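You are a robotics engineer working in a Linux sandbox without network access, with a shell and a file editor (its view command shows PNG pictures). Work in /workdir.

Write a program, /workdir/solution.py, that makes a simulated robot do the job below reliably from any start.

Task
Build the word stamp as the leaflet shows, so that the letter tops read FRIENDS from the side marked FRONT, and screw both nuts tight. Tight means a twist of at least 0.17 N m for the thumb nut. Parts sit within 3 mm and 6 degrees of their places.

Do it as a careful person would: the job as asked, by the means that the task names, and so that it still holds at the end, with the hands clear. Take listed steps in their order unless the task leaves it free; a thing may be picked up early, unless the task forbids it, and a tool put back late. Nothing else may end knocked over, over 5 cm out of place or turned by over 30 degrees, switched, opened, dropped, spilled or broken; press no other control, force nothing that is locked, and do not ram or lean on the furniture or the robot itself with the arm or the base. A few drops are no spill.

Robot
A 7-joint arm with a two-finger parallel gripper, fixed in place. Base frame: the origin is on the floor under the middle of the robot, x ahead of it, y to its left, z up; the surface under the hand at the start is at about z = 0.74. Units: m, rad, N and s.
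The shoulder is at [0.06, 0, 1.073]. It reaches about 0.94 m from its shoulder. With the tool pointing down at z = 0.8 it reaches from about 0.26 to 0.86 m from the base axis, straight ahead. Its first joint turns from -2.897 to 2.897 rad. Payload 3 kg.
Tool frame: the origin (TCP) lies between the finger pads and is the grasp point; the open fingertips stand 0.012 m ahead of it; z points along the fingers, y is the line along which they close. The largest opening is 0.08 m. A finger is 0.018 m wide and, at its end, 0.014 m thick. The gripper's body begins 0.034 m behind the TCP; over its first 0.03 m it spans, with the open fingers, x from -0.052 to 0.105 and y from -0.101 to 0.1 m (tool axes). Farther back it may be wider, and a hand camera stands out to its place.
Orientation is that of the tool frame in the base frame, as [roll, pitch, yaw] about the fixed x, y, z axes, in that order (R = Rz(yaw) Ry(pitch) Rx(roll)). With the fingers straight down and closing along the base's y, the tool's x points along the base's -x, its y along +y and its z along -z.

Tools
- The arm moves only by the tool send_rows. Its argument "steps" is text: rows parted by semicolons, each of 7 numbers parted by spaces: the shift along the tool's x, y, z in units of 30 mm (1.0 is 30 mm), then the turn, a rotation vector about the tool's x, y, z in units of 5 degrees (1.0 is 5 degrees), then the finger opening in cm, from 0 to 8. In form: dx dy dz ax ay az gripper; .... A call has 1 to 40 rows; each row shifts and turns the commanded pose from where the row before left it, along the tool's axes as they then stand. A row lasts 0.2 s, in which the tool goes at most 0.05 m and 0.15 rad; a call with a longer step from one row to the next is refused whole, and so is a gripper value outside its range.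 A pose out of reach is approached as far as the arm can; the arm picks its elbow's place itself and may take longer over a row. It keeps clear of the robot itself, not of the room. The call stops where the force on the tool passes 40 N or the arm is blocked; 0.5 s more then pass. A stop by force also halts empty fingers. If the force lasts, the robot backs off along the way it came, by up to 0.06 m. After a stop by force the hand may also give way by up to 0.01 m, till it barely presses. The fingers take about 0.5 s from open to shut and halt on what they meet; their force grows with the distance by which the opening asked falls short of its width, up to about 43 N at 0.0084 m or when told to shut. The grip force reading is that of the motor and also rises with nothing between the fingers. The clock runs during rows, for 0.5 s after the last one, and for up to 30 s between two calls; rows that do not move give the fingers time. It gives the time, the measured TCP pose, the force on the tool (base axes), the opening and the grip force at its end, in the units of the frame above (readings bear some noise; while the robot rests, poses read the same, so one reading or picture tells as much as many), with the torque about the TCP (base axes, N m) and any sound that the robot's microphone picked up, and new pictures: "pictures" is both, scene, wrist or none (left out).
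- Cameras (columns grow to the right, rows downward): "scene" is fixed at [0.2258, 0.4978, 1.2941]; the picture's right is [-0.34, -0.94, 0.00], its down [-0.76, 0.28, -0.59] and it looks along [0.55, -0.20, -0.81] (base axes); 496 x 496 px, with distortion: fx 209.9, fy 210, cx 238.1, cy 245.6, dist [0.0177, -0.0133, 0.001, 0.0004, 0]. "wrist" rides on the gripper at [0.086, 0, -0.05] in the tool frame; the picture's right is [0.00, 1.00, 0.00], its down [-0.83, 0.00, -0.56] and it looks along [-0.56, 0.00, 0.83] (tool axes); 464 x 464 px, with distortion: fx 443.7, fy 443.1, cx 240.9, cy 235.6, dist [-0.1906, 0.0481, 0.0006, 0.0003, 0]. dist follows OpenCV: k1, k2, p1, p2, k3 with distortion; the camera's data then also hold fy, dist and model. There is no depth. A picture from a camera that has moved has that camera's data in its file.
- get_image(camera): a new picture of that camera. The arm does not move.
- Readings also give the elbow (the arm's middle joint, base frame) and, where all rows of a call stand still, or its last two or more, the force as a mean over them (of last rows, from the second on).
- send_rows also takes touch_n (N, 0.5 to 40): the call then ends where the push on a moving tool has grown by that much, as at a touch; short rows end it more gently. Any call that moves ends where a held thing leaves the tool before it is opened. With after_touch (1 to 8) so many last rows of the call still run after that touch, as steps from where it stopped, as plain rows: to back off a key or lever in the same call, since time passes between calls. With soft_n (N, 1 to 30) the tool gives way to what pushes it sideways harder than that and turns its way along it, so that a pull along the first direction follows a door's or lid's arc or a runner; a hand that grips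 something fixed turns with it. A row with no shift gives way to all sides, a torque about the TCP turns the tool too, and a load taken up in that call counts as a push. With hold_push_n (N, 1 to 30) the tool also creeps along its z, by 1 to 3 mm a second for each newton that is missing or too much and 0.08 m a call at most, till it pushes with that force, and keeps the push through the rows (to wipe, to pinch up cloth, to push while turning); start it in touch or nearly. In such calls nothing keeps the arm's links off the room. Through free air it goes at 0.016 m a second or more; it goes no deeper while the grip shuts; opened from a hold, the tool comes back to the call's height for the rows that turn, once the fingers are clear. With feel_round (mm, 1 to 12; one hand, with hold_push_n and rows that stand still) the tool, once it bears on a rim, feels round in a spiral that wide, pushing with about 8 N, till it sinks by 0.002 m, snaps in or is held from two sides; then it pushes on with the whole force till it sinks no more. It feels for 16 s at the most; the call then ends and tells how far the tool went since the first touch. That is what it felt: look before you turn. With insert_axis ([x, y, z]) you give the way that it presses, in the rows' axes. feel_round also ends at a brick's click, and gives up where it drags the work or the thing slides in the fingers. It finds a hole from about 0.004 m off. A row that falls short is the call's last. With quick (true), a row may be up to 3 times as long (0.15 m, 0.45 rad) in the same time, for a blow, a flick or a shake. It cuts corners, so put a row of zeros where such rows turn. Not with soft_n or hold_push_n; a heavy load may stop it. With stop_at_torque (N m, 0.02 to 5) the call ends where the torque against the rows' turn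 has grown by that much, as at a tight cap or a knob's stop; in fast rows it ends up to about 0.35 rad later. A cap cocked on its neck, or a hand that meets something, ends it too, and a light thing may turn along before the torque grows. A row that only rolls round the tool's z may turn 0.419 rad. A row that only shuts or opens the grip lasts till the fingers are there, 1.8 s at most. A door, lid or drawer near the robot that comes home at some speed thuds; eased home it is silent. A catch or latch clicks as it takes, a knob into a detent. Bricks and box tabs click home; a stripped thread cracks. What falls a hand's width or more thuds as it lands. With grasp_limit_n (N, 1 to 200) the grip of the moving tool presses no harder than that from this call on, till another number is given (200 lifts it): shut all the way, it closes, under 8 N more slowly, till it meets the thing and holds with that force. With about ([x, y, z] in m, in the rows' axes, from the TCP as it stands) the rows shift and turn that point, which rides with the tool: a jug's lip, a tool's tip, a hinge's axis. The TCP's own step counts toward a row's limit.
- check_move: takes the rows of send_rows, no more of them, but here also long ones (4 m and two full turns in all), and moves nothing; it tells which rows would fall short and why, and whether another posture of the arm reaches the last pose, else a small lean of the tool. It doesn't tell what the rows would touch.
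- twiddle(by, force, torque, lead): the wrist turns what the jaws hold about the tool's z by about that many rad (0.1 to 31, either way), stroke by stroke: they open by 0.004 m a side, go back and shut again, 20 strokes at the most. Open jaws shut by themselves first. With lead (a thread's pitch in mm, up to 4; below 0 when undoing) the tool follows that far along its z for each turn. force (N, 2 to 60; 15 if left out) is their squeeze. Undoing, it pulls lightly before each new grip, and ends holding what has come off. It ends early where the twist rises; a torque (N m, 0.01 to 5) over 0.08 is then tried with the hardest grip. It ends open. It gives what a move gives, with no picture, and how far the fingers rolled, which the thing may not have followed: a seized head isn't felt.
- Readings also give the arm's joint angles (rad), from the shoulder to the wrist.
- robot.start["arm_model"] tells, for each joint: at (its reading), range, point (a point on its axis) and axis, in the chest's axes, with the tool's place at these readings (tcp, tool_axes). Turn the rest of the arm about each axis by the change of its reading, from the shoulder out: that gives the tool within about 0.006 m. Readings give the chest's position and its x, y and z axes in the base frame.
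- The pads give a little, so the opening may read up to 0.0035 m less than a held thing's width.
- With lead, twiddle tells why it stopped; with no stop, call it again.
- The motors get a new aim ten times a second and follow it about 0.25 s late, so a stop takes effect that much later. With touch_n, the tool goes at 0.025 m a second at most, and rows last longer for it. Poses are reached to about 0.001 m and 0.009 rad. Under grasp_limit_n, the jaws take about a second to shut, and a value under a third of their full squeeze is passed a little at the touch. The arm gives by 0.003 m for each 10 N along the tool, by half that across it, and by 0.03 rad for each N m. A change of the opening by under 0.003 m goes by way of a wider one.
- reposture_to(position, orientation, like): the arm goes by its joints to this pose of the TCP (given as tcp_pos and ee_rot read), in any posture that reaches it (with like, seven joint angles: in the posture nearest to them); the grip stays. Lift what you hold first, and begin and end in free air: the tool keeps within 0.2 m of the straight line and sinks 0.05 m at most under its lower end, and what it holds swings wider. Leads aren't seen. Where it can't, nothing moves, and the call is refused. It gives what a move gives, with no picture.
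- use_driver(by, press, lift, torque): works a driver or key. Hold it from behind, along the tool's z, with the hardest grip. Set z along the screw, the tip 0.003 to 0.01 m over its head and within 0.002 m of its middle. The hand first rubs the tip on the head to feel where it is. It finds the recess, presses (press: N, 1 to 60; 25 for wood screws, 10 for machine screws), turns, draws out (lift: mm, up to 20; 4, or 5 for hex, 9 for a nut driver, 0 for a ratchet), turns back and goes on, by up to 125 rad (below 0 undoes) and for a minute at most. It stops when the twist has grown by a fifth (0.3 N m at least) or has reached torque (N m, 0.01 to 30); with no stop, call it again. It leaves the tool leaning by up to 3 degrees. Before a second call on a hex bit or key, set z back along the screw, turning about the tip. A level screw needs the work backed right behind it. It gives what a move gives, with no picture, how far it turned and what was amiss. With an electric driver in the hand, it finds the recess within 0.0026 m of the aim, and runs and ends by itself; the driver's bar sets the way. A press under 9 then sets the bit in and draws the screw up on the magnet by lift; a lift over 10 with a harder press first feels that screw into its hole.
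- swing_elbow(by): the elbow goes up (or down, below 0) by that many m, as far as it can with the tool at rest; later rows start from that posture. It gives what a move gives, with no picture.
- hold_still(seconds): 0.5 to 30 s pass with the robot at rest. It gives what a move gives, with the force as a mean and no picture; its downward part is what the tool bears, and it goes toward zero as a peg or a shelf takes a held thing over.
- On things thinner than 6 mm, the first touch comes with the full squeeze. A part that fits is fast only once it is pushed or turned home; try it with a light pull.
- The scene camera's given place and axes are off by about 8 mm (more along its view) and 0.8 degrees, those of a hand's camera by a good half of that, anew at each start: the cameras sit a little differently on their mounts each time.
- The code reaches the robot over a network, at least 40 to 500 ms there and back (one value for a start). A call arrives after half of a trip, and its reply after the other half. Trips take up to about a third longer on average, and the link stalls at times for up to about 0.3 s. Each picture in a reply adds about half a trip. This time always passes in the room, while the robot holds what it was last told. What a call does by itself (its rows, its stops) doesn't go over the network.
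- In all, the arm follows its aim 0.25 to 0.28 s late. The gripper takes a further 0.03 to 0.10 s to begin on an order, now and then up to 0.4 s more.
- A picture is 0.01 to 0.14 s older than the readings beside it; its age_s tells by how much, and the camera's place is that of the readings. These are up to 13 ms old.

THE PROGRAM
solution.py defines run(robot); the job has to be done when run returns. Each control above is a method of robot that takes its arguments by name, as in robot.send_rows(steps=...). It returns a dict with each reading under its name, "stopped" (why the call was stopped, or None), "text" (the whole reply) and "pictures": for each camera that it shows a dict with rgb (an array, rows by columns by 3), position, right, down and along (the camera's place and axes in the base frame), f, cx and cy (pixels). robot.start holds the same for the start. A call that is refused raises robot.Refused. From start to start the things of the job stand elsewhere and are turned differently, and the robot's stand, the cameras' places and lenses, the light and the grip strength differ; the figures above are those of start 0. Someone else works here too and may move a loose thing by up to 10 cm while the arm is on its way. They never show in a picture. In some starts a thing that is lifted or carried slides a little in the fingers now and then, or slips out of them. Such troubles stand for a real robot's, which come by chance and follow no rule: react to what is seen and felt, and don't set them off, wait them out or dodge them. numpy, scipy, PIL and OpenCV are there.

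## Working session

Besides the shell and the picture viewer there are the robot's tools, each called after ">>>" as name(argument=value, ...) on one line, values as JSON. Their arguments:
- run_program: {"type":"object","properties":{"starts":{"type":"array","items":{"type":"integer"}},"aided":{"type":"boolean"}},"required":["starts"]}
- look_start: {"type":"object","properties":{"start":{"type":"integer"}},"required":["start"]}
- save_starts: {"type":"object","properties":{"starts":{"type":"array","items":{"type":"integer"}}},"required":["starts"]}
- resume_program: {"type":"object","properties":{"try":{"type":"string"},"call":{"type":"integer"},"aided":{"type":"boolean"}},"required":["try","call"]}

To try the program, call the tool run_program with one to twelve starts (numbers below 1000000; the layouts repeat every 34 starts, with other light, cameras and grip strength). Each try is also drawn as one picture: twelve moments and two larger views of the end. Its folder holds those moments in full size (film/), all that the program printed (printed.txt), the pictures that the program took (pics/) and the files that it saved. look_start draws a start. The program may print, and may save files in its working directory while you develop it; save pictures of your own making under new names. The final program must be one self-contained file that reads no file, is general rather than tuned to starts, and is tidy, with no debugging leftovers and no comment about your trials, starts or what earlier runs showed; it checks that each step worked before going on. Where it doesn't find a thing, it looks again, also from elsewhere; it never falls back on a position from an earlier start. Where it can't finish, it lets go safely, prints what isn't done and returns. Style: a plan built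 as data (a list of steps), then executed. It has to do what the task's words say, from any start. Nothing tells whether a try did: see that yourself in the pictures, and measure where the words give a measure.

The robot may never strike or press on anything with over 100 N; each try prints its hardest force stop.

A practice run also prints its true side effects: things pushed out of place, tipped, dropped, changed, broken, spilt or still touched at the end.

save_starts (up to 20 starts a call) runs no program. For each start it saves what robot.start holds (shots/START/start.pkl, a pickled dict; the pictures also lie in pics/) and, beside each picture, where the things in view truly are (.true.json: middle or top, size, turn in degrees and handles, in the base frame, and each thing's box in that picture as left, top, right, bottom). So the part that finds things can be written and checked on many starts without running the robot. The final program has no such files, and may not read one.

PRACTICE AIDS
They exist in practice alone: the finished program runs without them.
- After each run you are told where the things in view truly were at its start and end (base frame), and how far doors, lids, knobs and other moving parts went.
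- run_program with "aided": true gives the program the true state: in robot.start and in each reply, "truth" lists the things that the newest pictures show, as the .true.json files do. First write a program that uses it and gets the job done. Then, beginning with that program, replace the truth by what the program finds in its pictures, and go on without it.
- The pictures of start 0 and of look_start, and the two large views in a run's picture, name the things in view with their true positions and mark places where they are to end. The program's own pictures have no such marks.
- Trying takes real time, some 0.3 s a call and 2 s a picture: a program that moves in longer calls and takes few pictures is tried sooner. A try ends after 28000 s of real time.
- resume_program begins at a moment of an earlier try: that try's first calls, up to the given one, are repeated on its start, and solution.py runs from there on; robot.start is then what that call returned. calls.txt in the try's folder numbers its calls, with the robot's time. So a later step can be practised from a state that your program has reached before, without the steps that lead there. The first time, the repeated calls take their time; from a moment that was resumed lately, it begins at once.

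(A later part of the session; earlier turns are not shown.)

```bash
cd /workdir; cat src/a_base.py src/b_kit.py
```

```text
"""Builds the word stamp FRIENDS: seven letter pegs, the handle bar and two thumb nuts.

Poses are 4 x 4 matrices in the bench frame. Its origin is the middle of the letter frame's top,
x runs along the word, y away from the FRONT side and z up. Lengths are in m, angles in degrees.
"""
from dataclasses import dataclass, replace
from functools import cached_property, lru_cache
from itertools import compress, product

import cv2
import numpy as np
from numpy.linalg import inv, norm
from scipy.spatial import ConvexHull
from scipy.spatial.transform import Rotation


class Trouble(Exception):
    """A step did not work out."""


class BoardMoved(Trouble):
    """The board has to be found anew."""


# ---------------------------------------------------------------- geometry

UP = np.array([0.0, 0.0, 1.0])


def pose(axes=np.eye(3), origin=(0, 0, 0)):
    T = np.eye(4)
    T[:3, :3], T[:3, 3] = axes, origin
    return T


def shift(x=0.0, y=0.0, z=0.0):
    return pose(origin=(x, y, z))


def turn(axis, angle):
    return pose(Rotation.from_euler(axis, angle, degrees=True).as_matrix())


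def twist(d):
    """The pose given by a shift (m) and a rotation vector (rad)."""
    return pose(cv2.Rodrigues(np.array(d[3:6], float))[0], d[:3])


def rotvec(T):
    return Rotation.from_matrix(T[..., :3, :3]).as_rotvec()


def apply(T, points):
    return np.asarray(points) @ T[:3, :3].T + T[:3, 3]


def unit(v):
    return v / np.maximum(norm(v, axis=-1, keepdims=True), 1e-12)


def angle_between(a, b):
    return np.degrees(np.arccos(np.clip(np.sum(unit(a) * unit(b), -1), -1, 1)))


def raising(direction):
    """The least turn that makes a direction point up."""
    axis = np.cross(direction, UP)
    axis = unit(axis) if norm(axis) > 1e-6 else np.array([0.0, 1.0, 0.0])
    return twist([0, 0, 0, *axis * np.radians(angle_between(direction, UP))])


def heading_of(v):
    return np.degrees(np.arctan2(v[1], v[0]))


def wrap(angle):
    return (angle + 180) % 360 - 180


def hand_pose(point, heading, lean=0.0):
    """Fingers down at point, the camera facing heading; a positive lean lifts the camera's side."""
    return shift(*point) @ turn("z", heading) @ turn("y", 180 + lean)


def span(*limits):
    """A box (pose, half sizes) from its x, y and z ranges."""
    low, high = np.array(limits, float).T
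    return shift(*(low + high) / 2), (high - low) / 2


def placed(T, boxes):
    return [(T @ B, half) for B, half in boxes]


def swollen(boxes, margin):
    return [(B, half + margin) for B, half in boxes]


def skin(boxes, step):
    """Points that cover the faces of boxes."""
    points = []
    for B, half in boxes:
        ticks = [np.linspace(-h, h, int(np.ceil(2 * h / step)) + 1) for h in half]
        grid = np.stack(np.meshgrid(*ticks), -1).reshape(-1, 3)
        points.append(apply(B, grid[np.isclose(abs(grid), half).any(1)]))
    return np.vstack(points)


def distance(points, boxes):
    """The least distance from any of the points to any of the boxes."""
    low, high, least = points.min(0), points.max(0), 0.05
    for B, half in boxes:
        reach = abs(B[:3, :3]) @ half + least
        if np.all(B[:3, 3] + reach > low) and np.all(B[:3, 3] - reach < high):
            outside = np.maximum(abs((points - B[:3, 3]) @ B[:3, :3]) - half, 0)
            least = min(least, np.sqrt(np.einsum("ij,ij->i", outside, outside).min()))
    return least


def hidden(points, eye, boxes):
    """Which points have one of the boxes between them and the eye."""
    covered = np.zeros(len(points), bool)
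    for B, half in boxes:
        start = (points - B[:3, 3]) @ B[:3, :3]
        way = (eye - points) @ B[:3, :3] + 1e-12
        a, b = (1e-4 - half - start) / way, (half - 1e-4 - start) / way
        leave = np.maximum(a, b).min(1)
        covered |= (np.minimum(a, b).max(1) < leave) & (leave > 0)
    return covered


# ---------------------------------------------------------------- the kit and the hand

@dataclass
class Prism:
    """An upright piece of a thing: its paint, its outline (counterclockwise) and its lower and upper level.
    The mouth of a hole is a flat piece that opens upward (hole is 1) or downward (-1)."""
    paint: str
    outline: np.ndarray
    low: float
    high: float
    hole: int = 0

    def ring(self, z):
        return np.c_[self.outline, np.full(len(self.outline), z)]

    @cached_property
    def corners(self):
        return np.vstack([self.ring(self.low), self.ring(self.high)])

    @cached_property
    def box(self):
        return span(*zip(self.corners.min(0), self.corners.max(0)))

    def open_to(self, eye):
        return self.hole * (eye[2] - self.high) >= 0

    def edges(self, eye, step):
        """Points on the edges that face the eye, their tangents, and which lie on the silhouette."""
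        top, bottom = self.ring(self.high), self.ring(self.low)
        side = np.roll(top, -1, 0) - top
        facing = np.sum(np.cross(side, [0, 0, 1]) * (eye - top), 1) > 0
        if self.high == self.low:
            lines = [(top, side, np.full(len(top), self.open_to(eye)), False)]
        else:
            before = np.roll(facing, 1)
            creased = ~(facing & before) | (len(top) == 4)
            lines = [(top, side, facing, eye[2] > self.high), (bottom, side, facing, eye[2] < self.low),
                     (bottom, top - bottom, facing & creased, before & creased)]
        starts, ways = (np.vstack([line[k] for line in lines]) for k in (0, 1))
        faces = np.concatenate([one.astype(int) + other for _, _, one, other in lines])
        counts = np.where(faces > 0, np.clip(norm(ways, axis=1) / step, 1, 60), 0).astype(int)
        line = np.repeat(np.arange(len(counts)), counts)
        share = (np.arange(len(line)) - (counts.cumsum() - counts)[line] + 1) / (counts[line] + 1)
        return starts[line] + share[:, None] * ways[line], unit(ways[line]), faces[line] == 1


def block(paint, half_x, half_y, low, high, at=(0, 0), hole=0):
    return Prism(paint, np.array([(1, 1), (-1, 1), (-1, -1), (1, -1)]) * (half_x, half_y) + at, low, high, hole)


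def disc(paint, radius, low, high, at=(0, 0), hole=0):
    angles = np.radians(np.arange(0, 360, 12 if radius > 0.005 else 22.5))
    return Prism(paint, radius * np.c_[np.cos(angles), np.sin(angles)] + at, low, high, hole)


@dataclass
class Site:
    """Where a part can be gripped: a frame whose y is the closing line, the half sizes (x, z) of the face
    that a pad meets, the width between the pads, how little it is liked, the width added if it is askew,
    and the level in the part that the fingertips have to stay over."""
    frame: np.ndarray
    face: tuple
    width: float
    cost: float = 0.0
    skew: float = 0.0
    ledge: float = -1.0


@dataclass(eq=False)
class Part:
    """A loose part. It is known by its first piece and may lie as in rests. It can be fitted from the
    hand poses in fitting (each with a cost), which grip it as the first site does."""
    name: str
    pieces: list
    rests: list
    sites: list
    fitting: list
    seat: np.ndarray
    letter: str = ""
    pose: np.ndarray = None
    fitted: bool = False

    @property
    def shape(self):
        return [piece.box for piece in self.pieces if not piece.hole]

    @property
    def corners(self):
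        return np.vstack([piece.corners for piece in self.pieces])

    @property
    def middle(self):
        return self.pieces[0].box[0][:3, 3]

    @property
    def length(self):
        return 2 * self.pieces[0].box[1][0]

    @property
    def long(self):
        return bool(self.length > 0.1)

    def boxes(self):
        return placed(self.pose, self.shape)


BOARD_Z, TABLE_Z = -0.030, -0.039
SOCKET_PITCH, STUD_X, STUD_TOP, THREAD_TOP, THREAD_PITCH = 0.0195, 0.092, 0.045, 0.034, 0.001
PEG_TOP, PEG_LENGTH, BAR_TOP, NUT_HEIGHT = 0.018, 0.0368, 0.028, 0.015
WORD = dict(zip("FRIENDS", ("red", "orange", "yellow", "green", "teal", "blue", "purple")))


def make_peg(letter):
    """A peg's origin is the middle of its top; it reads along x."""
    pieces = [block(WORD[letter], 0.0087, 0.0119, -0.0177, 0), block("wood", 0.00725, 0.00725, -0.035, -0.0177),
              block("rubber", 0.00645, 0.00645, -PEG_LENGTH, -0.035)]
    rests = [np.eye(4), turn("x", 180), turn("y", 90), turn("x", 90), turn("x", 73)]
    sites = [*[Site(shift(z=-0.0088) @ turn("z", a), (0.0087, 0.0088), 0.0238) for a in (0, 180)],
             *[Site(shift(z=-0.0088) @ turn("z", a), (0.0119, 0.0088), 0.0174) for a in (90, 270)],
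             *[Site(shift(z=-PEG_LENGTH / 2) @ turn("x", a), (0.0064, 0.0064), PEG_LENGTH, 1) for a in (90, 270)]]
    sites += [replace(site, frame=site.frame @ turn("z", a), cost=3, skew=0.006) for site in sites[:4] for a in (-18, 18)]
    fitting = [(hand_pose((x, 0, z), heading), (heading == 0) + 200 * (x + z + 0.001))
               for x, z, heading in product((0.003, 0.006), (-0.004, -0.001, 0.002), (180, 0))]
    seat = shift((list(WORD).index(letter) - 3) * SOCKET_PITCH, 0, PEG_TOP)
    return Part(f"peg {letter}", pieces, rests, sites, fitting, seat, letter)


def make_bar():
    """The bar's origin is the middle of its underside."""
    pieces = [block("brown", 0.108, 0.014, 0, 0.01), block("wood", 0.044, 0.0098, 0.01, 0.031),
              *[disc("brown", 0.0034, 0.01, 0.01, (x, 0), hole=1) for x in (-STUD_X, STUD_X)]]
    sites = [*[Site(turn("z", a) @ shift(x, 0, 0.021) @ turn("x", roll), (0.009, 0.007), 0.0198,
                    10 * abs(x) + abs(roll) / 6, abs(roll) / 4000, 0.0128)
               for x, a, roll in product((0, -0.03, 0.03), (0, 180), (0, -10, 10, -20, 20))],
             *[Site(turn("z", a) @ shift(x, 0, 0.005), (0.009, 0.005), 0.028, 25 * abs(x))
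               for x, a in product((-0.095, -0.065, 0.065, 0.095), (0, 180))]]
    fitting = [(turn("z", a) @ hand_pose((x, 0, 0.026), 180), 20 * abs(x - 0.022))
               for x, a in product((0.022, 0.01, 0, -0.015, -0.028, 0.03), (0, 180))]
    return Part("handle bar", pieces, [np.eye(4)], sites, fitting, shift(z=PEG_TOP))


def make_nut(name, x):
    """A nut's origin is the middle of its flat side; its seat is where the stud's thread begins."""
    pieces = [disc("brass", 0.0108, -0.01, 0), disc("brass", 0.0066, -NUT_HEIGHT, -0.01),
              disc("brass", 0.0031, 0, 0, hole=1), disc("brass", 0.0031, -NUT_HEIGHT, -NUT_HEIGHT, hole=-1)]
    rests = [np.eye(4), turn("x", 180), turn("x", 90), turn("x", 45)]
    sites = [Site(shift(z=-0.005) @ turn("z", a), (0.003, 0.005), 0.0216) for a in range(0, 360, 15)]
    fitting = [(hand_pose((0, 0, z), a), 200 * z) for z, a in product((0, 0.003), range(0, 360, 15))]
    return Part(name, pieces, rests, sites, fitting, shift(x, 0, THREAD_TOP + NUT_HEIGHT))


FRAME = block("brown", 0.108, 0.018, -0.014, 0)
SOCKETS = [block("brown", 0.00765, 0.00765, 0, 0, (k * SOCKET_PITCH, 0), hole=1) for k in range(-3, 4)]
STUDS = [disc("steel", 0.003, 0, STUD_TOP, (x, 0)) for x in (-STUD_X, STUD_X)]
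PLATE = block("steel", 0.1298, 0.0416, BOARD_Z, -0.0226)
MAT = block("mat", 0.11, 0.128, BOARD_Z, BOARD_Z, (0, 0.035))
LANDMARKS = [FRAME, *SOCKETS, *STUDS, PLATE, MAT]
BOARD = span((-0.37, 0.37), (-0.105, 0.175), (TABLE_Z - 0.02, BOARD_Z))
TABLE = span((-2, 2), (-2, 2), (TABLE_Z - 0.2, TABLE_Z))
WALLS = [span((0.57, 0.8), (-2, 2), (-1, 1)), span((-2, 2), (0.41, 0.6), (-1, 1))]
CLUTTER = span((-0.6, 0.6), (-0.4, 0.42), (TABLE_Z, 0.022))
CLAMP = span((-0.118, 0.118), (-0.028, 0.028), (BOARD_Z, -0.004))
RACKS = [span((-0.345, end), (y - 0.016, y + 0.016), (BOARD_Z, -0.018))
         for y, end in ((-0.05, -0.15), (0.02, -0.15), (0.09, -0.254))]
RACK_SLOTS = [(x, y) for y, n in ((-0.05, 4), (0.02, 4), (0.09, 2)) for x in -0.326 + 0.0522 * np.arange(n)]
PINS = [span((x - 0.002, x + 0.002), (-0.042, -0.038), (BOARD_Z, -0.019)) for x in (0.20, 0.27)]
FIXTURES = [FRAME.box, PLATE.box, CLAMP, *[stud.box for stud in STUDS], *RACKS, *PINS]

# The hand, in the tool frame.
CAMERA = shift(0.086, 0, -0.05) @ turn("y", -34.2) @ turn("z", 90)
HAND_BODY = skin([span((-0.022, 0.022), (-0.102, 0.102), (-0.06, -0.034)),
                  span((-0.032, 0.032), (-0.102, 0.102), (-0.16, -0.06)),
                  span((-0.053, -0.03), (-0.025, 0.025), (-0.095, -0.047)),
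                  (CAMERA @ shift(z=-0.011), np.array([0.02, 0.014, 0.013]))], 0.006)
HAND_NECK = skin([span((-0.047, 0.047), (-0.047, 0.047), (-0.29, -0.1))], 0.02)


def fingers(gap):
    """The two fingers as boxes in the tool frame."""
    finger = [span((-0.009, 0.009), (gap / 2, gap / 2 + 0.014), (-0.012, 0.012)),
              span((-0.0105, 0.0105), (gap / 2 + 0.002, gap / 2 + 0.021), (-0.022, -0.012)),
              span((-0.0105, 0.0105), (gap / 2, gap / 2 + 0.027), (-0.036, -0.022))]
    return finger + placed(turn("z", 180), finger)


def floor_under(point):
    """The level of the board or the table under a point."""
    return BOARD_Z if np.all(abs(point - BOARD[0][:3, 3])[:2] < BOARD[1][:2]) else TABLE_Z
```

```bash
cd /workdir; cat src/e_arm.py src/f_bench.py
```

```text
# ---------------------------------------------------------------- the arm

class Arm:
    """Moves the tool to poses in the bench frame and takes pictures."""

    def __init__(self, robot):
        self.robot, self.state = robot, robot.start
        self.place, self.mount, self.white, self.offset = np.eye(4), np.zeros(6), np.ones(3), np.zeros(3)
        self.opening = min(self.state["finger_gap"], 0.08)
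        self.aim = self.measured()
        model = robot.start["arm_model"]
        chest = pose(np.transpose(robot.start["chest axes"]), robot.start["chest position"])
        self.rest, self.limits = np.array(model["at"]), np.array(model["range"])
        self.pivots, self.axes = apply(chest, model["point"]), unit(np.array(model["axis"]) @ chest[:3, :3].T)
        self.rest_tool = chest @ pose(Rotation.from_matrix(np.transpose(model["tool_axes"])).as_matrix(), model["tcp"])

    def measured(self):
        """The tool's pose in the base frame."""
        return pose(Rotation.from_euler("xyz", self.state["ee_rot"]).as_matrix(), self.state["tcp_pos"] + self.offset)

    @property
    def tool(self):
        return inv(self.place) @ self.measured()

    @property
    def gap(self):
        return self.state["finger_gap"]

    @property
    def joints(self):
        return np.array(self.state["joint angles"])

    def forward(self, joints):
        """Tool poses, joint points and joint axes in the base frame, for rows of joint angles."""
        T, points, axes = np.tile(np.eye(4), (len(joints), 1, 1)), [], []
        for i, (pivot, axis) in enumerate(zip(self.pivots, self.axes)):
            points.append(T[:, :3, :3] @ pivot + T[:, :3, 3])
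            axes.append(T[:, :3, :3] @ axis)
            step = np.tile(np.eye(4), (len(joints), 1, 1))
            step[:, :3, :3] = Rotation.from_rotvec(np.outer(joints[:, i] - self.rest[i], axis)).as_matrix()
            step[:, :3, 3] = pivot - step[:, :3, :3] @ pivot
            T = T @ step
        return T @ self.rest_tool, np.stack(points, 1), np.stack(axes, 1)

    def solve(self, poses):
        """Elbow-up joint angles for tool poses, and which of the poses they reach with room to spare."""
        goal = self.place @ np.asarray(poses)
        q = np.tile([0, 0.5, 0, 1.9, 0, 0.8, 0.0], (len(goal), 1))
        q[:, 0] = np.arctan2(goal[:, 1, 3], goal[:, 0, 3])
        middle = self.limits[6].mean()
        q[:, 6] = (q[:, 0] - np.arctan2(-goal[:, 0, 1], goal[:, 1, 1]) - middle + np.pi) % (2 * np.pi) - np.pi + middle
        low, high = self.limits[:, 0] + 0.1, self.limits[:, 1] - 0.1
        low[3] = 0.68
        for k in range(32):
            T, points, axes = self.forward(q)
            miss = np.hstack([goal[:, :3, 3] - T[:, :3, 3], 0.3 * rotvec(goal @ inv(T))])
            J = np.concatenate([np.cross(axes, T[:, None, :3, 3] - points), 0.3 * axes], 2)
            pull = np.array([0, 0, 1e-3, 0, 3e-4, 0, 0]) * (k < 18)
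            normal = J @ J.transpose(0, 2, 1) + np.diag(pull + (2e-3 if k < 18 else 1e-4))
            wish = J @ miss[..., None] - (pull * q)[..., None]
            step = np.linalg.solve(normal, wish)[..., 0]
            stuck = np.where(step < 0, q <= low, q >= high)
            step = np.linalg.solve(normal + 100 * stuck[..., None] * np.eye(7), wish)[..., 0]
            q = np.clip(q + step * np.minimum(1, 0.4 / (abs(step).max(1, keepdims=True) + 1e-9)), low, high)
        return q, (norm(miss, axis=1) < 0.001) & (abs(q[:, 2]) < 0.9)

    def wrist(self, joints):
        """Points around the arm's wrist, in the bench frame."""
        centre = apply(inv(self.place), self.forward(joints[None])[1][0, 4])
        return centre + 0.085 * unit(np.array([d for d in product((-1, 0, 1), repeat=3) if any(d)], float))

    def send(self, rows, **options):
        self.state = self.robot.send_rows(steps=";".join(rows), **options)
        return self.state["stopped"]

    def row(self, move=np.zeros(3), spin=np.zeros(3)):
        return " ".join(f"{v:.5f}" for v in (*move / 0.03, *np.degrees(spin) / 5, self.opening * 100))

    def move(self, goal, step=0.03, **options):
        """Goes straight to a pose, by at most step a row. Tells why it stopped short, if it did."""
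        goal = self.place @ goal
        way, spin = goal[:3, 3] - self.aim[:3, 3], rotvec(inv(self.aim) @ goal)
        count = int(np.clip(np.ceil(max(norm(way) / step, norm(spin) / 0.1)), 1, 40))
        rows = [self.row((self.aim @ twist([0, 0, 0, *spin * k / count]))[:3, :3].T @ way / count, spin / count)
                for k in range(count)]
        stopped = self.send(rows, **options)
        self.aim = self.measured() if stopped else goal
        return stopped

    def settle(self, goal, tolerance=0.0004):
        """Goes to a pose and trims away what the readings show to be left."""
        stopped = self.move(goal, 0.01)
        for _ in range(5):
            miss = goal @ inv(self.tool)
            way, spin = goal[:3, 3] - self.tool[:3, 3], rotvec(miss)
            if stopped or (norm(way[:2]) < tolerance and abs(way[2]) < 0.001 and norm(spin) < 0.005):
                break
            aim = inv(self.place) @ self.aim
            stopped = self.move(pose(twist([0, 0, 0, *0.7 * spin])[:3, :3] @ aim[:3, :3], aim[:3, 3] + 0.7 * way))
        return stopped

    def nudge(self, way, step=0.01, **options):
        """Shifts the commanded pose."""
        return self.move(shift(*way) @ inv(self.place) @ self.aim, step, **options)

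    def grip(self, opening, **options):
        self.opening = float(np.clip(opening, 0, 0.08))
        self.send([self.row()] * 3, **options)

    def swing(self, goal, joints):
        """Goes to a pose by the joints."""
        goal = self.place @ goal
        self.state = self.robot.reposture_to(position=(goal[:3, 3] - self.offset).tolist(), like=joints.tolist(),
                                             orientation=Rotation.from_matrix(goal[:3, :3]).as_euler("xyz").tolist())
        self.aim = self.measured() if self.state["stopped"] else goal
        return self.state["stopped"]

    def look(self):
        """Takes a picture at rest, and brings the tool's readings in line with the camera's place."""
        self.send([self.row()], pictures="wrist")
        picture = self.state["pictures"]["wrist"]
        change = (View(picture).given @ inv(CAMERA) - self.measured())[:3, 3]
        self.offset, self.aim = self.offset + change, shift(*change) @ self.aim
        return View(picture, self.place, self.mount, self.white, self.measured(), self.gap)

    def feel(self, reach):
        """Presses down lightly and feels round till the held thing sinks into its place."""
        self.send([self.row()] * 10, hold_push_n=6, feel_round=reach * 1000)
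        self.aim = self.measured()

    def twiddle(self, turns):
        """Runs a nut down its thread with a light grip."""
        self.state = self.robot.twiddle(by=2 * np.pi * turns, lead=THREAD_PITCH * 1000, torque=0.08)
        self.aim, self.opening = self.measured(), min(self.gap, 0.08)

    def wrench(self, angle, torque):
        """Turns what is gripped clockwise, bit by bit, by an angle or till it resists with the torque.
        Tells whether it does."""
        for _ in range(angle // 15):
            stopped = self.move(inv(self.place) @ self.aim @ turn("z", 15), stop_at_torque=0.4)
            if stopped or (self.twist_felt(2) > torque - 0.05 and self.twist_felt(12) > torque):
                return True
        return False

    def twist_felt(self, count):
        """The torque (N m) that the resting hand bears about the vertical, as a mean of readings."""
        readings = []
        for _ in range(count):
            self.send([self.row()])
            readings.append(self.state["moment"][2])
        return np.mean(readings)


# ---------------------------------------------------------------- getting about and looking

SURVEY = [(0.28, -0.15), (0.28, 0.08), (-0.04, 0.08), (-0.36, 0.08), (-0.36, -0.15), (-0.04, -0.15)]


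@lru_cache
def hand_points(gap):
    return np.vstack([HAND_BODY, HAND_NECK, skin(fingers(gap), 0.003)])


class Bench:
    """What is known of the things on the table, and safe ways for the arm among them."""

    def __init__(self, robot):
        self.robot, self.arm = robot, Arm(robot)
        parts = [*map(make_peg, WORD), make_bar(), make_nut("left nut", -STUD_X), make_nut("right nut", STUD_X)]
        self.parts = {part.name: part for part in parts}
        self.leaflet, self.spares, self.cloths = leaflet_box(0, 0.18, 0, 0.27), [], np.full(MAP.shape[:2], -1.0)
        self.held = self.hold = None
        self.failed, self.surveys = [], 0

    def part_boxes(self, *but):
        return [box for part in self.parts.values() if part.pose is not None and part not in but for box in part.boxes()]

    def obstacles(self, *but):
        return [*FIXTURES, *WALLS, self.leaflet, *self.spares, *self.part_boxes(*but)]

    def blockers(self, part):
        """What may hide a part from the camera."""
        return [FRAME.box, *[stud.box for stud in STUDS], *self.spares, *self.part_boxes(part)]

    def load(self):
        """The held part's boxes in the tool frame."""
        return [] if self.held is None else placed(inv(self.hold.tool), self.held.shape)

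    def moving_points(self):
        points = hand_points(round(self.arm.gap, 2))
        return points if self.held is None else np.vstack([points, skin(self.load(), 0.005)])

    def headroom(self, tools, joints):
        """For each tool pose, how far the hand and its load keep from all that may lie on the table."""
        points, boxes = self.moving_points(), self.obstacles() + [CLUTTER]
        return (distance(np.vstack([apply(T, points), self.arm.wrist(q)]), boxes) for T, q in zip(tools, joints))

    def path_is_clear(self, start, end):
        path = np.linspace(start, end, int(abs(end - start).max() / 0.06) + 3)
        rooms = list(self.headroom(inv(self.arm.place) @ self.arm.forward(path)[0], path))
        return min(rooms) >= min(0.02, 0.8 * rooms[0], 0.8 * rooms[-1])

    def raised(self, tool):
        """A tool pose, lifted till the hand and its load are well over what lies on the table."""
        points = apply(tool, self.moving_points())
        return shift(z=max(np.max(np.where(over(points, FRAME.box, 0.025), 0.072, 0.045) - points[:, 2]), 0)) @ tool

    def check_load(self):
        if self.held is not None and self.arm.gap < self.hold.width - 0.006:
            name, self.held = self.held.name, None
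            raise Trouble(f"the {name} slipped out of the fingers")

    def rise(self):
        goal = self.raised(self.arm.tool)
        if goal[2, 3] > self.arm.tool[2, 3] + 0.003:
            self.arm.move(goal, 0.015)
        self.check_load()

    def travel(self, goal):
        """Brings the hand through free air to a pose, going higher where the direct way is too tight."""
        self.rise()
        arm, here = self.arm, self.arm.tool
        routes = [[shift(z=height - T[2, 3]) @ T for T in (here, goal) if height - T[2, 3] > 0.01]
                  for height in (-1.0, 0.12, 0.17, 0.23)]
        for route in routes + [route[:1] + [hand_pose((0, -0.1, 0.25), 90)] + route[1:] for route in routes]:
            joints, reached = arm.solve(route + [goal])
            stops, joints = [T for T, ok in zip(route + [goal], reached) if ok], joints[reached]
            if reached[-1] and all(self.path_is_clear(a, b) for a, b in zip([arm.joints, *joints], joints)):
                break
        else:
            raise Trouble("there is no clear way for the arm")
        for T, q in zip(stops, joints):
            try:
                stopped = arm.swing(T, q)
            except self.robot.Refused:
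                stopped = arm.move(T) or norm(arm.tool[:3, 3] - T[:3, 3]) > 0.01
            self.check_load()
            if stopped:
                raise Trouble("the arm stopped on its way")

    def creep(self, goal, step=0.005):
        """Goes straight to a pose where nothing should be in the way, ready to stop at a touch."""
        stopped = self.arm.move(goal, step, touch_n=4)
        self.check_load()
        if stopped or norm(self.arm.tool[:3, 3] - goal[:3, 3]) > 0.005:
            raise Trouble("something was in the hand's way")

    def descend_to(self, tool):
        above = self.raised(tool)
        self.travel(above)
        if above[2, 3] > tool[2, 3]:
            self.creep(tool)

    def look_at(self, target, far, heading, lean, unlike=()):
        """Takes a picture of a point from as near to the wished side and slant as the arm can, and from
        another direction than the views in unlike."""
        def eye_pose(option):
            return hand_pose(target, *option) @ pose(CAMERA[:3, :3]) @ shift(z=-far)

        def cost(option):
            alike = sum(max(45 - angle_between(-eye_pose(option)[:3, 2], view.eye - target), 0) for view in unlike)
            return abs(option[0] - heading) / 4 + abs(option[1] - lean) + 3 * alike

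        if self.held is None and self.arm.opening < 0.08:
            self.rise()
            self.arm.grip(0.08)
        options = sorted(product(heading + np.arange(-180, 180, 15), range(-30, 51, 10)), key=cost)
        tools = np.array([eye_pose(option) @ inv(CAMERA) for option in options])
        joints, reached = self.arm.solve(tools)
        for T, room in zip(tools[reached], self.headroom(tools[reached], joints[reached])):
            if room > 0.022:
                self.travel(T)
                return self.arm.look()
        raise Trouble("there is no place to look from")

    def survey(self):
        """Pictures of the whole table, each time from another side."""
        heading, lean = [(90, 20), (150, 20), (30, 20), (90, 40), (270, 30)][self.surveys % 5]
        self.surveys += 1
        return [self.look_at((x, y, TABLE_Z), 0.42, heading, lean) for x, y in SURVEY]

    def could_lie(self, part, T):
        """Whether a part at T rests on something and isn't inside another thing."""
        points, ground = skin(placed(T, part.shape), 0.005), [TABLE, BOARD, *self.obstacles(part)]
        rests = distance(points, ground) < 0.004 or on_map(self.cloths, points).max() > TABLE_Z
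        return rests and distance(apply(T, [part.middle]), self.part_boxes(part) + self.spares) > 0.002

    def examine(self, part, rough, looks=2):
        """Looks at a place from several sides. Sets the part's pose, and tells whether it is there."""
        target, views, part.pose, best = apply(rough, part.middle), [], None, 0
        for side in (-45, 45, 135, -135):
            views.append(self.look_at(target, 0.3 if part.long else 0.2, 90 + side + 20 * (self.surveys % 3 - 1), 10, views))
            for earlier in [[view] for view in views[:-1]] + [views[:-1]] * (len(views) > 2):
                T, share = recognise(earlier + views[-1:], part, rough, self.blockers(part)) or (None, 0)
                if share > best and self.could_lie(part, T):
                    part.pose, best = T, share
            if best > 0.7 or len(views) >= looks + (best > 0):
                break
        return best > 0

    def find(self, parts, views=None):
        """Finds the parts, and any other loose one that is no longer where it was seen."""
        for attempt in range(4):
            views = views if views and attempt == 0 else self.survey()
            for part in self.parts.values():
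                if part.pose is not None and not part.fitted:
                    if all(agreement(view, part.pieces, part.pose)[0] <= 0 for view in views):
                        part.pose = None
            for part in sorted(self.parts.values(), key=lambda p: p.letter == "I"):
                taken = [span((-0.2, 0.2), (self.leaflet[0][1, 3] - 0.11, 1), (0, 1)), *[CLAMP] * part.long]
                taken += [box for other in self.parts.values() if other.pose is not None
                          and other.pieces[0].paint in ("brass", "yellow") for box in swollen(other.boxes(), 0.006)]
                if part.pose is None and part is not self.held:
                    places = sightings(part, views, taken)[:2 + attempt] + [part.seat] * (attempt > 0)
                    any(self.examine(part, rough, 2 + (attempt > 0)) for rough in places)
            if all(part.pose is not None for part in parts):
                return
        raise Trouble("can't find the " + " and the ".join(part.name for part in parts if part.pose is None))

    def relocate(self, view, reach):
        """Follows the board, which may slide on the table, with the bench frame. Tells whether it is seen."""
        T, share = fit_board(view, reach, swollen(self.part_boxes() + placed(self.arm.tool, self.load()), 0.001))
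        if share > 0.45:
            self.arm.place = self.arm.place @ shift(*T[:2, 3]) @ turn("z", heading_of(T[:, 0]))
            view.locate(self.arm.place, self.arm.mount)
        return share > 0.45
```

```bash
cd /workdir; cat src/g_hold.py
```

```text
# ---------------------------------------------------------------- choosing a hold

STANDOFF = 0.045
FINGERTIPS = np.array(list(product((-0.009, 0.009), (-0.014, 0.014), [0.012], [1]))).T
LEANINGS = np.array([hand_pose((0, 0, 0), 0, lean) @ shift(aside, 0, -back) for lean, back, aside in product(
    range(-180, 180, 5), (0.003, 0.006, 0.009, 0.012), (-0.008, -0.004, 0, 0.004, 0.008))])


@dataclass
class Hold:
    """A grip: the tool's pose in the part's frame, the width held, the opening to come with, how the part
    rests when laid aside from it (z from the table), and whether the part can be fitted from it."""
    cost: float
    tool: np.ndarray
    width: float
    opening: float
    rest: np.ndarray
    fits: bool = False


def resting(part, up):
    """A part's pose on a floor at z = 0 with one of its directions pointing up."""
    return shift(z=-apply(raising(up), part.corners)[:, 2].min()) @ raising(up)


@lru_cache
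def hand_hull(opening):
    points = np.vstack([HAND_BODY + [0, 0, 0.002], skin(fingers(opening), 1.0)])
    return points[ConvexHull(points).vertices]


def lowest_of_hand(tools, opening):
    return (tools[:, 2, :3] @ hand_hull(opening).T).min(1) + tools[:, 2, 3]


def carrying_holds(part):
    """The grips with which a part can be taken up as it lies and laid aside, better upright than not."""
    floor = apply(part.pose, part.corners)[:, 2].min()
    for site in part.sites:
        slant = abs(angle_between(part.pose[:3, :3] @ site.frame[:3, 1], UP) - 90)
        if slant > 25:
            continue
        ticks = np.linspace(-0.8, 0.8, 5)
        met = inv(LEANINGS) @ np.array(list(product(ticks * site.face[0], [0], ticks * site.face[1], [1]))).T
        cover = np.mean((abs(met[:, 0]) < 0.0085) & (abs(met[:, 2]) < 0.011), 1)
        tools, opening = site.frame @ LEANINGS, site.width + site.skew + 0.014
        lean = angle_between((part.pose @ tools)[:, :3, 2], -UP)
        fine = (cover > 0.3) & (lean < 62) & (lowest_of_hand(part.pose @ tools, opening) > floor + 0.0015)
        fine &= (tools @ FINGERTIPS)[:, 2].min(1) > site.ledge
        costs = 4 + site.cost + 4 * (1 - cover) + lean / 60 + slant / 8 + 30 * abs(inv(LEANINGS)[:, 0, 3])
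        for up in [UP] if part.long or site.skew else [sign * site.frame[:3, k] for k in (0, 2) for sign in (-1, 1)]:
            rest = resting(part, up)
            drop = np.maximum(0.003 - lowest_of_hand(rest @ tools, opening), 0)
            steep = angle_between((rest @ tools)[:, :3, 2], -UP)
            for k in np.flatnonzero(fine & (steep < 62) & (drop <= (0 if up[2] > 0.9 else 0.006))):
                cost = costs[k] + 6 * (1 - up[2]) + steep[k] / 120 + 300 * drop[k]
                yield Hold(cost, tools[k], site.width, opening, shift(z=drop[k]) @ rest)


def fitting_holds(part):
    """The grips from which a part can be fitted; there are none unless it stands upright."""
    width = part.sites[0].width
    upright = angle_between(part.pose[:3, 2], UP) < 15
    return [Hold(cost, tool, width, width + 0.014, resting(part, UP), True) for tool, cost in part.fitting if upright]


def clearance(bench, part, hold, boxes):
    """The room that the hand has to come in and grip a part, and how deep it dips into cloth."""
    tool, points, floors = part.pose @ hold.tool, hand_points(round(hold.opening, 4)), [TABLE, BOARD]
    checks = [(0, points[len(HAND_BODY) + len(HAND_NECK):], floors, 0), (0, HAND_BODY, floors + part.boxes(), 0.002),
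              (0, HAND_NECK, floors, 0.01), *[(back, points, [], 0) for back in (0.012, 0.026, STANDOFF)]]
    room = np.inf
    for back, some, more, margin in checks:
        room = min(room, distance(apply(tool @ shift(z=-back), some), boxes + more) - margin)
        if room <= 0:
            return room, 0
    points = apply(tool, points)
    return room, max((on_map(bench.cloths, points) - points[:, 2]).max() + 0.003, 0)


def seat_for(part, hold):
    """The part's seat; the bar and the nuts, which fit several ways round, are turned to suit the hand."""
    facing = heading_of(-hold.tool[:, 0])
    return part.seat @ turn("z", 0 if part.letter else 180 * (abs(facing) < 90) if part.long else 90 - facing)


def spot_for(bench, part, hold):
    """A pose on the free table in front of the board in which a part can be laid aside and taken up again."""
    base, laid = inv(bench.arm.place)[:2, 3], replace(part, pose=hold.rest)
    onward = min(fitting_holds(laid) or carrying_holds(laid), key=lambda h: h.cost)
    spots = sorted(product(np.arange(-0.48, 0.4, 0.04), (-0.17, -0.21, -0.25)), key=lambda p: abs(norm(p - base) - 0.57))
    others, outline = [*bench.part_boxes(part), (BOARD[0] @ shift(y=0.02), BOARD[1])], skin(part.shape, 0.01)
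    poses = [shift(x, y, TABLE_Z) @ turn("z", yaw) @ hold.rest for x, y in spots for yaw in range(0, 360, 30)]
    poses = [T for T in poses if apply(T, outline)[:, 1].min() > -0.33 and distance(apply(T, outline), others) >= 0.05][:180]
    strain = np.arange(len(poses)) / 150
    for grip, height in product((hold, onward), (0, 0.09)) if poses else ():
        q, reached = bench.arm.solve(shift(z=height) @ np.array(poses) @ grip.tool)
        strain += np.where(reached, abs(q[:, 4]) / 2 + abs(q[:, 5] - 0.9) + abs(q[:, 6] + 0.8) / 4, np.inf) / 4
    boxes = bench.obstacles(part) + [BOARD]
    for k in np.argsort(strain)[:np.isfinite(strain).sum()]:
        if all(distance(apply(poses[k] @ grip.tool, hand_points(round(grip.opening, 4))), boxes) > 0.015 for grip in (hold, onward)):
            return poses[k]
    raise Trouble(f"there is no room to lay the {part.name} aside")


def choose_hold(bench, part, to_fit, ignoring=None):
    """The best grip that the arm reaches and has room for, unlike those that came to nothing; or None."""
    holds = [*carrying_holds(part), *(fitting_holds(part) if to_fit else [])]
    holds += [replace(hold, cost=hold.cost + 0.6, opening=hold.opening - 0.007) for hold in holds]
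    holds.sort(key=lambda hold: hold.cost)
    boxes, best, least = bench.obstacles(part, ignoring), None, np.inf
    for first in range(0, len(holds), 150):
        batch = [hold for hold in holds[first:first + 150] if hold.cost < least]
        if not batch:
            break
        joints, reached = bench.arm.solve([part.pose @ hold.tool for hold in batch])
        for hold, q in compress(zip(batch, joints), reached):
            tool = part.pose @ hold.tool
            cost = hold.cost + 3 * max(0.25 - abs(q[5]), 0) + 4 * max(abs(q[2]) - 0.4, 0)
            cost += sum(2 for T in bench.failed if norm((T - tool)[:3, 3]) < 0.015 and norm(rotvec(inv(T) @ tool)) < 0.3)
            room, dip = clearance(bench, part, hold, boxes) if cost < least else (0, 0)
            cost += 500 * max(0.004 - room, 0) + min(800 * dip, 12 + 100 * dip)
            if room > 0.0012 and cost < least:
                before = tool @ shift(z=-STANDOFF)
                stops = [before, shift(z=0.06) @ before, shift(z=0.09) @ tool] + [seat_for(part, hold) @ hold.tool] * hold.fits
                if bench.arm.solve(stops)[1].all():
                    best, least = replace(hold, cost=cost), cost
    return best
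```

```bash
cd /workdir; cat src/h_steps.py
```

```text
# ---------------------------------------------------------------- handling parts

def let_go(bench, opening):
    """Opens the fingers and draws them back along their own line."""
    bench.arm.grip(opening)
    bench.held = None
    bench.arm.move(bench.arm.tool @ shift(z=-STANDOFF), 0.01)


def pick_up(bench, part, hold):
    arm, seen = bench.arm, part.pose
    bench.failed.append(seen @ hold.tool)
    bench.rise()
    arm.grip(hold.opening)
    bench.descend_to(seen @ hold.tool @ shift(z=-STANDOFF))
    part.pose = follow(arm.look(), part, bench.blockers(part))
    if part.pose is None or norm(apply(part.pose, part.corners) - apply(seen, part.corners), axis=1).max() > 0.004:
        bench.examine(part, seen)
        raise Trouble(f"the {part.name} is not where it was seen")
    tool, part.pose = part.pose @ hold.tool, None
    stopped = arm.move(tool, 0.004, touch_n=3) or arm.settle(tool) or norm((arm.tool - tool)[:3, 3]) > 0.002
    if not stopped:
        arm.grip(0)
    if stopped or not -0.0035 < arm.gap - hold.width < 0.002:
        let_go(bench, hold.opening)
        bench.examine(part, seen)
        raise Trouble(f"the fingers did not get hold of the {part.name}")
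    miss = inv(tool) @ arm.tool
    bench.held, bench.hold, bench.failed = part, replace(hold, tool=hold.tool @ shift(miss[0, 3], 0, miss[2, 3])), []
    arm.look()
    arm.nudge((0, 0, 0.02), 0.005)
    bench.rise()


def put_down(bench):
    arm, part, hold = bench.arm, bench.held, bench.hold
    spot = spot_for(bench, part, hold)
    tool = spot @ hold.tool
    bench.travel(bench.raised(tool))
    if not arm.move(shift(z=0.015) @ tool, 0.005, touch_n=3):
        arm.settle(shift(z=0.015) @ tool)
        arm.nudge((0, 0, -0.0165), 0.0015, touch_n=2)
    bench.check_load()
    let_go(bench, hold.opening)
    bench.examine(part, spot, 3)


def make_way(bench, part):
    """Lays aside a loose part that keeps the hand from another."""
    outline = skin(part.boxes(), 0.01)
    loose = [other for other in bench.parts.values() if other is not part and other.pose is not None and not other.fitted]
    for other in sorted(loose, key=lambda p: norm(outline[:, None] - skin(p.boxes(), 0.02), axis=-1).min())[:2]:
        if hold := choose_hold(bench, other, False):
            pick_up(bench, other, hold)
            return put_down(bench)
    bench.examine(part, part.pose)
    raise Trouble(f"the hand can't get at the {part.name}")


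def insert(bench):
    """Lowers the held part into its socket or over its stud, and lets it go there."""
    arm, part = bench.arm, bench.held
    travel = (0 if part.letter else STUD_TOP) - apply(part.seat, part.corners)[:, 2].min()

    def tool(height):
        return shift(z=height) @ seat_for(part, bench.hold) @ bench.hold.tool

    def depth():
        return (tool(travel) - arm.tool)[2, 3]

    bench.travel(bench.raised(tool(travel + 0.04)))
    if not bench.relocate(arm.look(), 0.012):
        raise BoardMoved("the letter frame is not where it was seen")
    for _ in range(2):
        if not arm.move(tool(travel + 0.008), 0.005, touch_n=3):
            arm.settle(tool(travel + 0.008))
        bench.relocate(arm.look(), 0.002)
        arm.settle(tool(travel + 0.008))
        arm.nudge((0, 0, -travel - 0.0065), 0.002, touch_n=3)
        if depth() < 0.5 * travel:
            arm.feel(0.004)
        bench.check_load()
        if depth() > 0.45 * travel:
            arm.look()
            part.pose = seat_for(part, bench.hold)
            return let_go(bench, bench.hold.opening - 0.004)
        arm.nudge((0, 0, 0.015))
    raise Trouble(f"the {part.name} does not go into its place")


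def inspect(bench, part):
    """Looks at a part in its place. Gives how far it stands over its pose there, or None if it isn't seen."""
    board_seen = False
    for heading in (90, 50, 130):
        view = bench.look_at(apply(part.pose, part.middle) * [0.8, 1, 1], 0.28 if part.long else 0.2, heading, 0)
        if bench.relocate(view, 0.012):
            board_seen, spreads = True, [0.0004, 0.0004, 0.004, 0.01, 0.01, 0.003]
            T, share = refine([view], part.pieces, part.pose, spreads, bench.blockers(part))
            if shows([view], part, T, share) and angle_between(T[:3, 2], UP) < 5:
                return (T - part.pose)[2, 3]
    if not board_seen:
        raise BoardMoved("the letter frame is not where it was seen")
    return None


def check_seat(bench, part):
    """Notes whether a part sits in its place, and if not, how it lies."""
    height = inspect(bench, part)
    part.fitted = height is not None and -0.006 < height < 0.003
    if not part.fitted:
        bench.examine(part, part.pose, 3)


def is_home(part):
    """Whether a part was found in its place; a nut may have gone down its stud."""
    x, y, z = (part.pose - part.seat)[:3, 3]
    aligned = angle_between(part.pose[:3, 2], UP) < 5 and (not part.letter or part.pose[0, 0] > 0.9)
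    return aligned and np.hypot(x, y) < 0.0025 and z < 0.003


def reach_nut(bench, nut, heading):
    """Brings the open fingers round a nut on its stud. Gives the tool's pose there."""
    tool = hand_pose(nut.pose[:3, 3] + 0.001 * UP, heading)
    bench.rise()
    bench.arm.grip(0.036)
    bench.descend_to(tool)
    bench.arm.settle(tool)
    return tool


def leave_nut(bench, nut, turns):
    """Lets go of a nut that was given some turns, and measures its new height."""
    let_go(bench, 0.036)
    nut.pose = shift(z=-min(turns * THREAD_PITCH, nut_gap(nut))) @ nut.pose
    height = inspect(bench, nut)
    if height is None:
        nut.fitted = False
        bench.examine(nut, nut.pose, 3)
        raise Trouble(f"the {nut.name} is not seen on its stud")
    nut.pose = shift(z=height) @ nut.pose


def nut_gap(nut):
    """How far a nut is from the bar."""
    return nut.pose[2, 3] - NUT_HEIGHT - BAR_TOP


# ---------------------------------------------------------------- the steps

FRAME_LEVEL = 0.74 - TABLE_Z
CALIBRATION = [(0, 45), (0, -15), (90, 10), (180, -15), (180, 45)]
SNUG, TIGHT = 0.08, 0.21


def overviews(bench):
    """Pictures of the room in the base frame: the scene camera's, then the hand's from all round."""
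    yield View(bench.robot.get_image(camera="scene")["pictures"]["scene"])
    for bearing in (0, 35, 70, -35, -70):
        bench.arm.place = turn("z", bearing - 90) @ shift(0, 0.62, FRAME_LEVEL)
        yield View(bench.look_at((0, 0, 0), 0.55, 90, 20).picture)


def find_frame(bench):
    """Sets the bench frame on the letter frame and calibrates the hand's camera on it."""
    arm = bench.arm
    arm.look()
    for overview in overviews(bench):
        arm.place, score = find_board(overview, FRAME_LEVEL + BOARD_Z)
        if score > 0.15:
            arm.white = white_point([bench.look_at((0, -0.03, 0), 0.42, 90, 30)])
            T, share = fit_board(arm.look(), 0.04)
            if share > 0.4:
                arm.place = arm.place @ shift(*T[:2, 3]) @ turn("z", heading_of(T[:, 0]))
                views = [bench.look_at((0, 0, 0), 0.25, *side) for side in CALIBRATION]
                place, mount, share = calibrate(views, arm.place, arm.mount, 0.003)
                if share > 0.6:
                    arm.place, arm.mount = place, mount
                    return
    raise Trouble("can't find the letter frame")


def take_stock(bench):
    views = bench.survey()
    bench.leaflet = find_leaflet(views) or bench.leaflet
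    bench.cloths, bench.spares = find_cloths(views), find_spares(views)
    loose = [part for part in bench.parts.values() if not part.fitted and part is not bench.held]
    for part in loose:
        part.pose = None
    bench.find(loose, views)


def fit(bench, name):
    """Brings a part to its place; one that lies awkwardly is first laid aside to be gripped anew."""
    part = bench.parts[name]
    for _ in range(8):
        if part.fitted:
            return
        if part.pose is None:
            bench.find([part])
        if is_home(part):
            part.pose, part.fitted = shift(z=(part.pose - part.seat)[2, 3]) @ part.seat, True
        elif (hold := choose_hold(bench, part, True)) is None:
            make_way(bench, part)
        elif hold.fits:
            pick_up(bench, part, hold)
            insert(bench)
            check_seat(bench, part)
        else:
            pick_up(bench, part, hold)
            put_down(bench)
    raise Trouble(f"the {name} does not sit in its place")


def proofread(bench):
    """Checks every letter before the bar covers them, and sets anew any that is amiss."""
    for peg in (bench.parts[f"peg {letter}"] for letter in WORD):
        if peg.fitted:
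            check_seat(bench, peg)
        fit(bench, peg.name)


def run_down(bench, *names):
    """Turns the nuts in turn till both are just over the bar, which one nut alone would tip."""
    for name in names:
        fit(bench, name)
    for _ in range(12):
        nut = max((bench.parts[name] for name in names), key=nut_gap)
        turns = min(nut_gap(nut) / THREAD_PITCH - 1, 2.45)
        if turns < 0.6:
            return
        reach_nut(bench, nut, 90)
        bench.arm.twiddle(turns)
        leave_nut(bench, nut, turns)
    raise Trouble("the nuts do not run down their studs")


def tighten(bench, name, torque):
    """Turns a nut by quarter turns till it resists with the torque."""
    arm, nut = bench.arm, bench.parts[name]
    fit(bench, name)
    tool = reach_nut(bench, nut, 135)
    for stroke in range(10):
        arm.grip(0)
        tight = arm.gap > nut.sites[0].width - 0.0035 and arm.wrench(90, torque)
        if tight:
            break
        arm.grip(0.03)
        arm.settle(tool)
    leave_nut(bench, nut, stroke / 4)
    if not tight or nut_gap(nut) > 0.0025:
        raise Trouble(f"the {name} does not come tight on the bar")


def withdraw(bench):
    """Lays aside what is held and takes the hand well clear."""
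    if bench.held is not None:
        put_down(bench)
    bench.look_at((0, 0, 0), 0.38, 90, 10)


PLAN = [
    ("find the letter frame", find_frame),
    ("find the loose parts", take_stock),
    *[(f"set peg {letter} in its socket", fit, f"peg {letter}") for letter in WORD],
    ("read the word", proofread),
    ("lay the handle bar over the studs", fit, "handle bar"),
    ("put the left nut on its stud", fit, "left nut"),
    ("put the right nut on its stud", fit, "right nut"),
    ("run the nuts down", run_down, "left nut", "right nut"),
    ("draw the left nut snug", tighten, "left nut", SNUG),
    ("tighten the right nut", tighten, "right nut", TIGHT),
    ("tighten the left nut", tighten, "left nut", TIGHT),
    ("try the right nut again", tighten, "right nut", TIGHT),
    ("take the hand clear", withdraw),
]


def carry_out(bench, title, action, *arguments, tries=8):
    """Runs a step till it has worked, each time from empty fingers. Tells whether it has."""
    lost = False
    for _ in range(tries):
        try:
            if lost:
                find_frame(bench)
                take_stock(bench)
                lost = False
            if bench.held is not None:
                put_down(bench)
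            action(bench, *arguments)
            return True
        except (Trouble, bench.robot.Refused) as trouble:
            lost = lost or isinstance(trouble, BoardMoved)
            print(f"{title}: {trouble}")
    return False


def run(robot):
    bench = Bench(robot)
    for number, step in enumerate(PLAN):
        if not carry_out(bench, *step):
            carry_out(bench, *PLAN[-1], tries=2)
            print("Not done: " + "; ".join(title for title, *_ in PLAN[number:-1] or PLAN[-1:]))
            return
    print("The stamp reads FRIENDS and both nuts are tight.")
```

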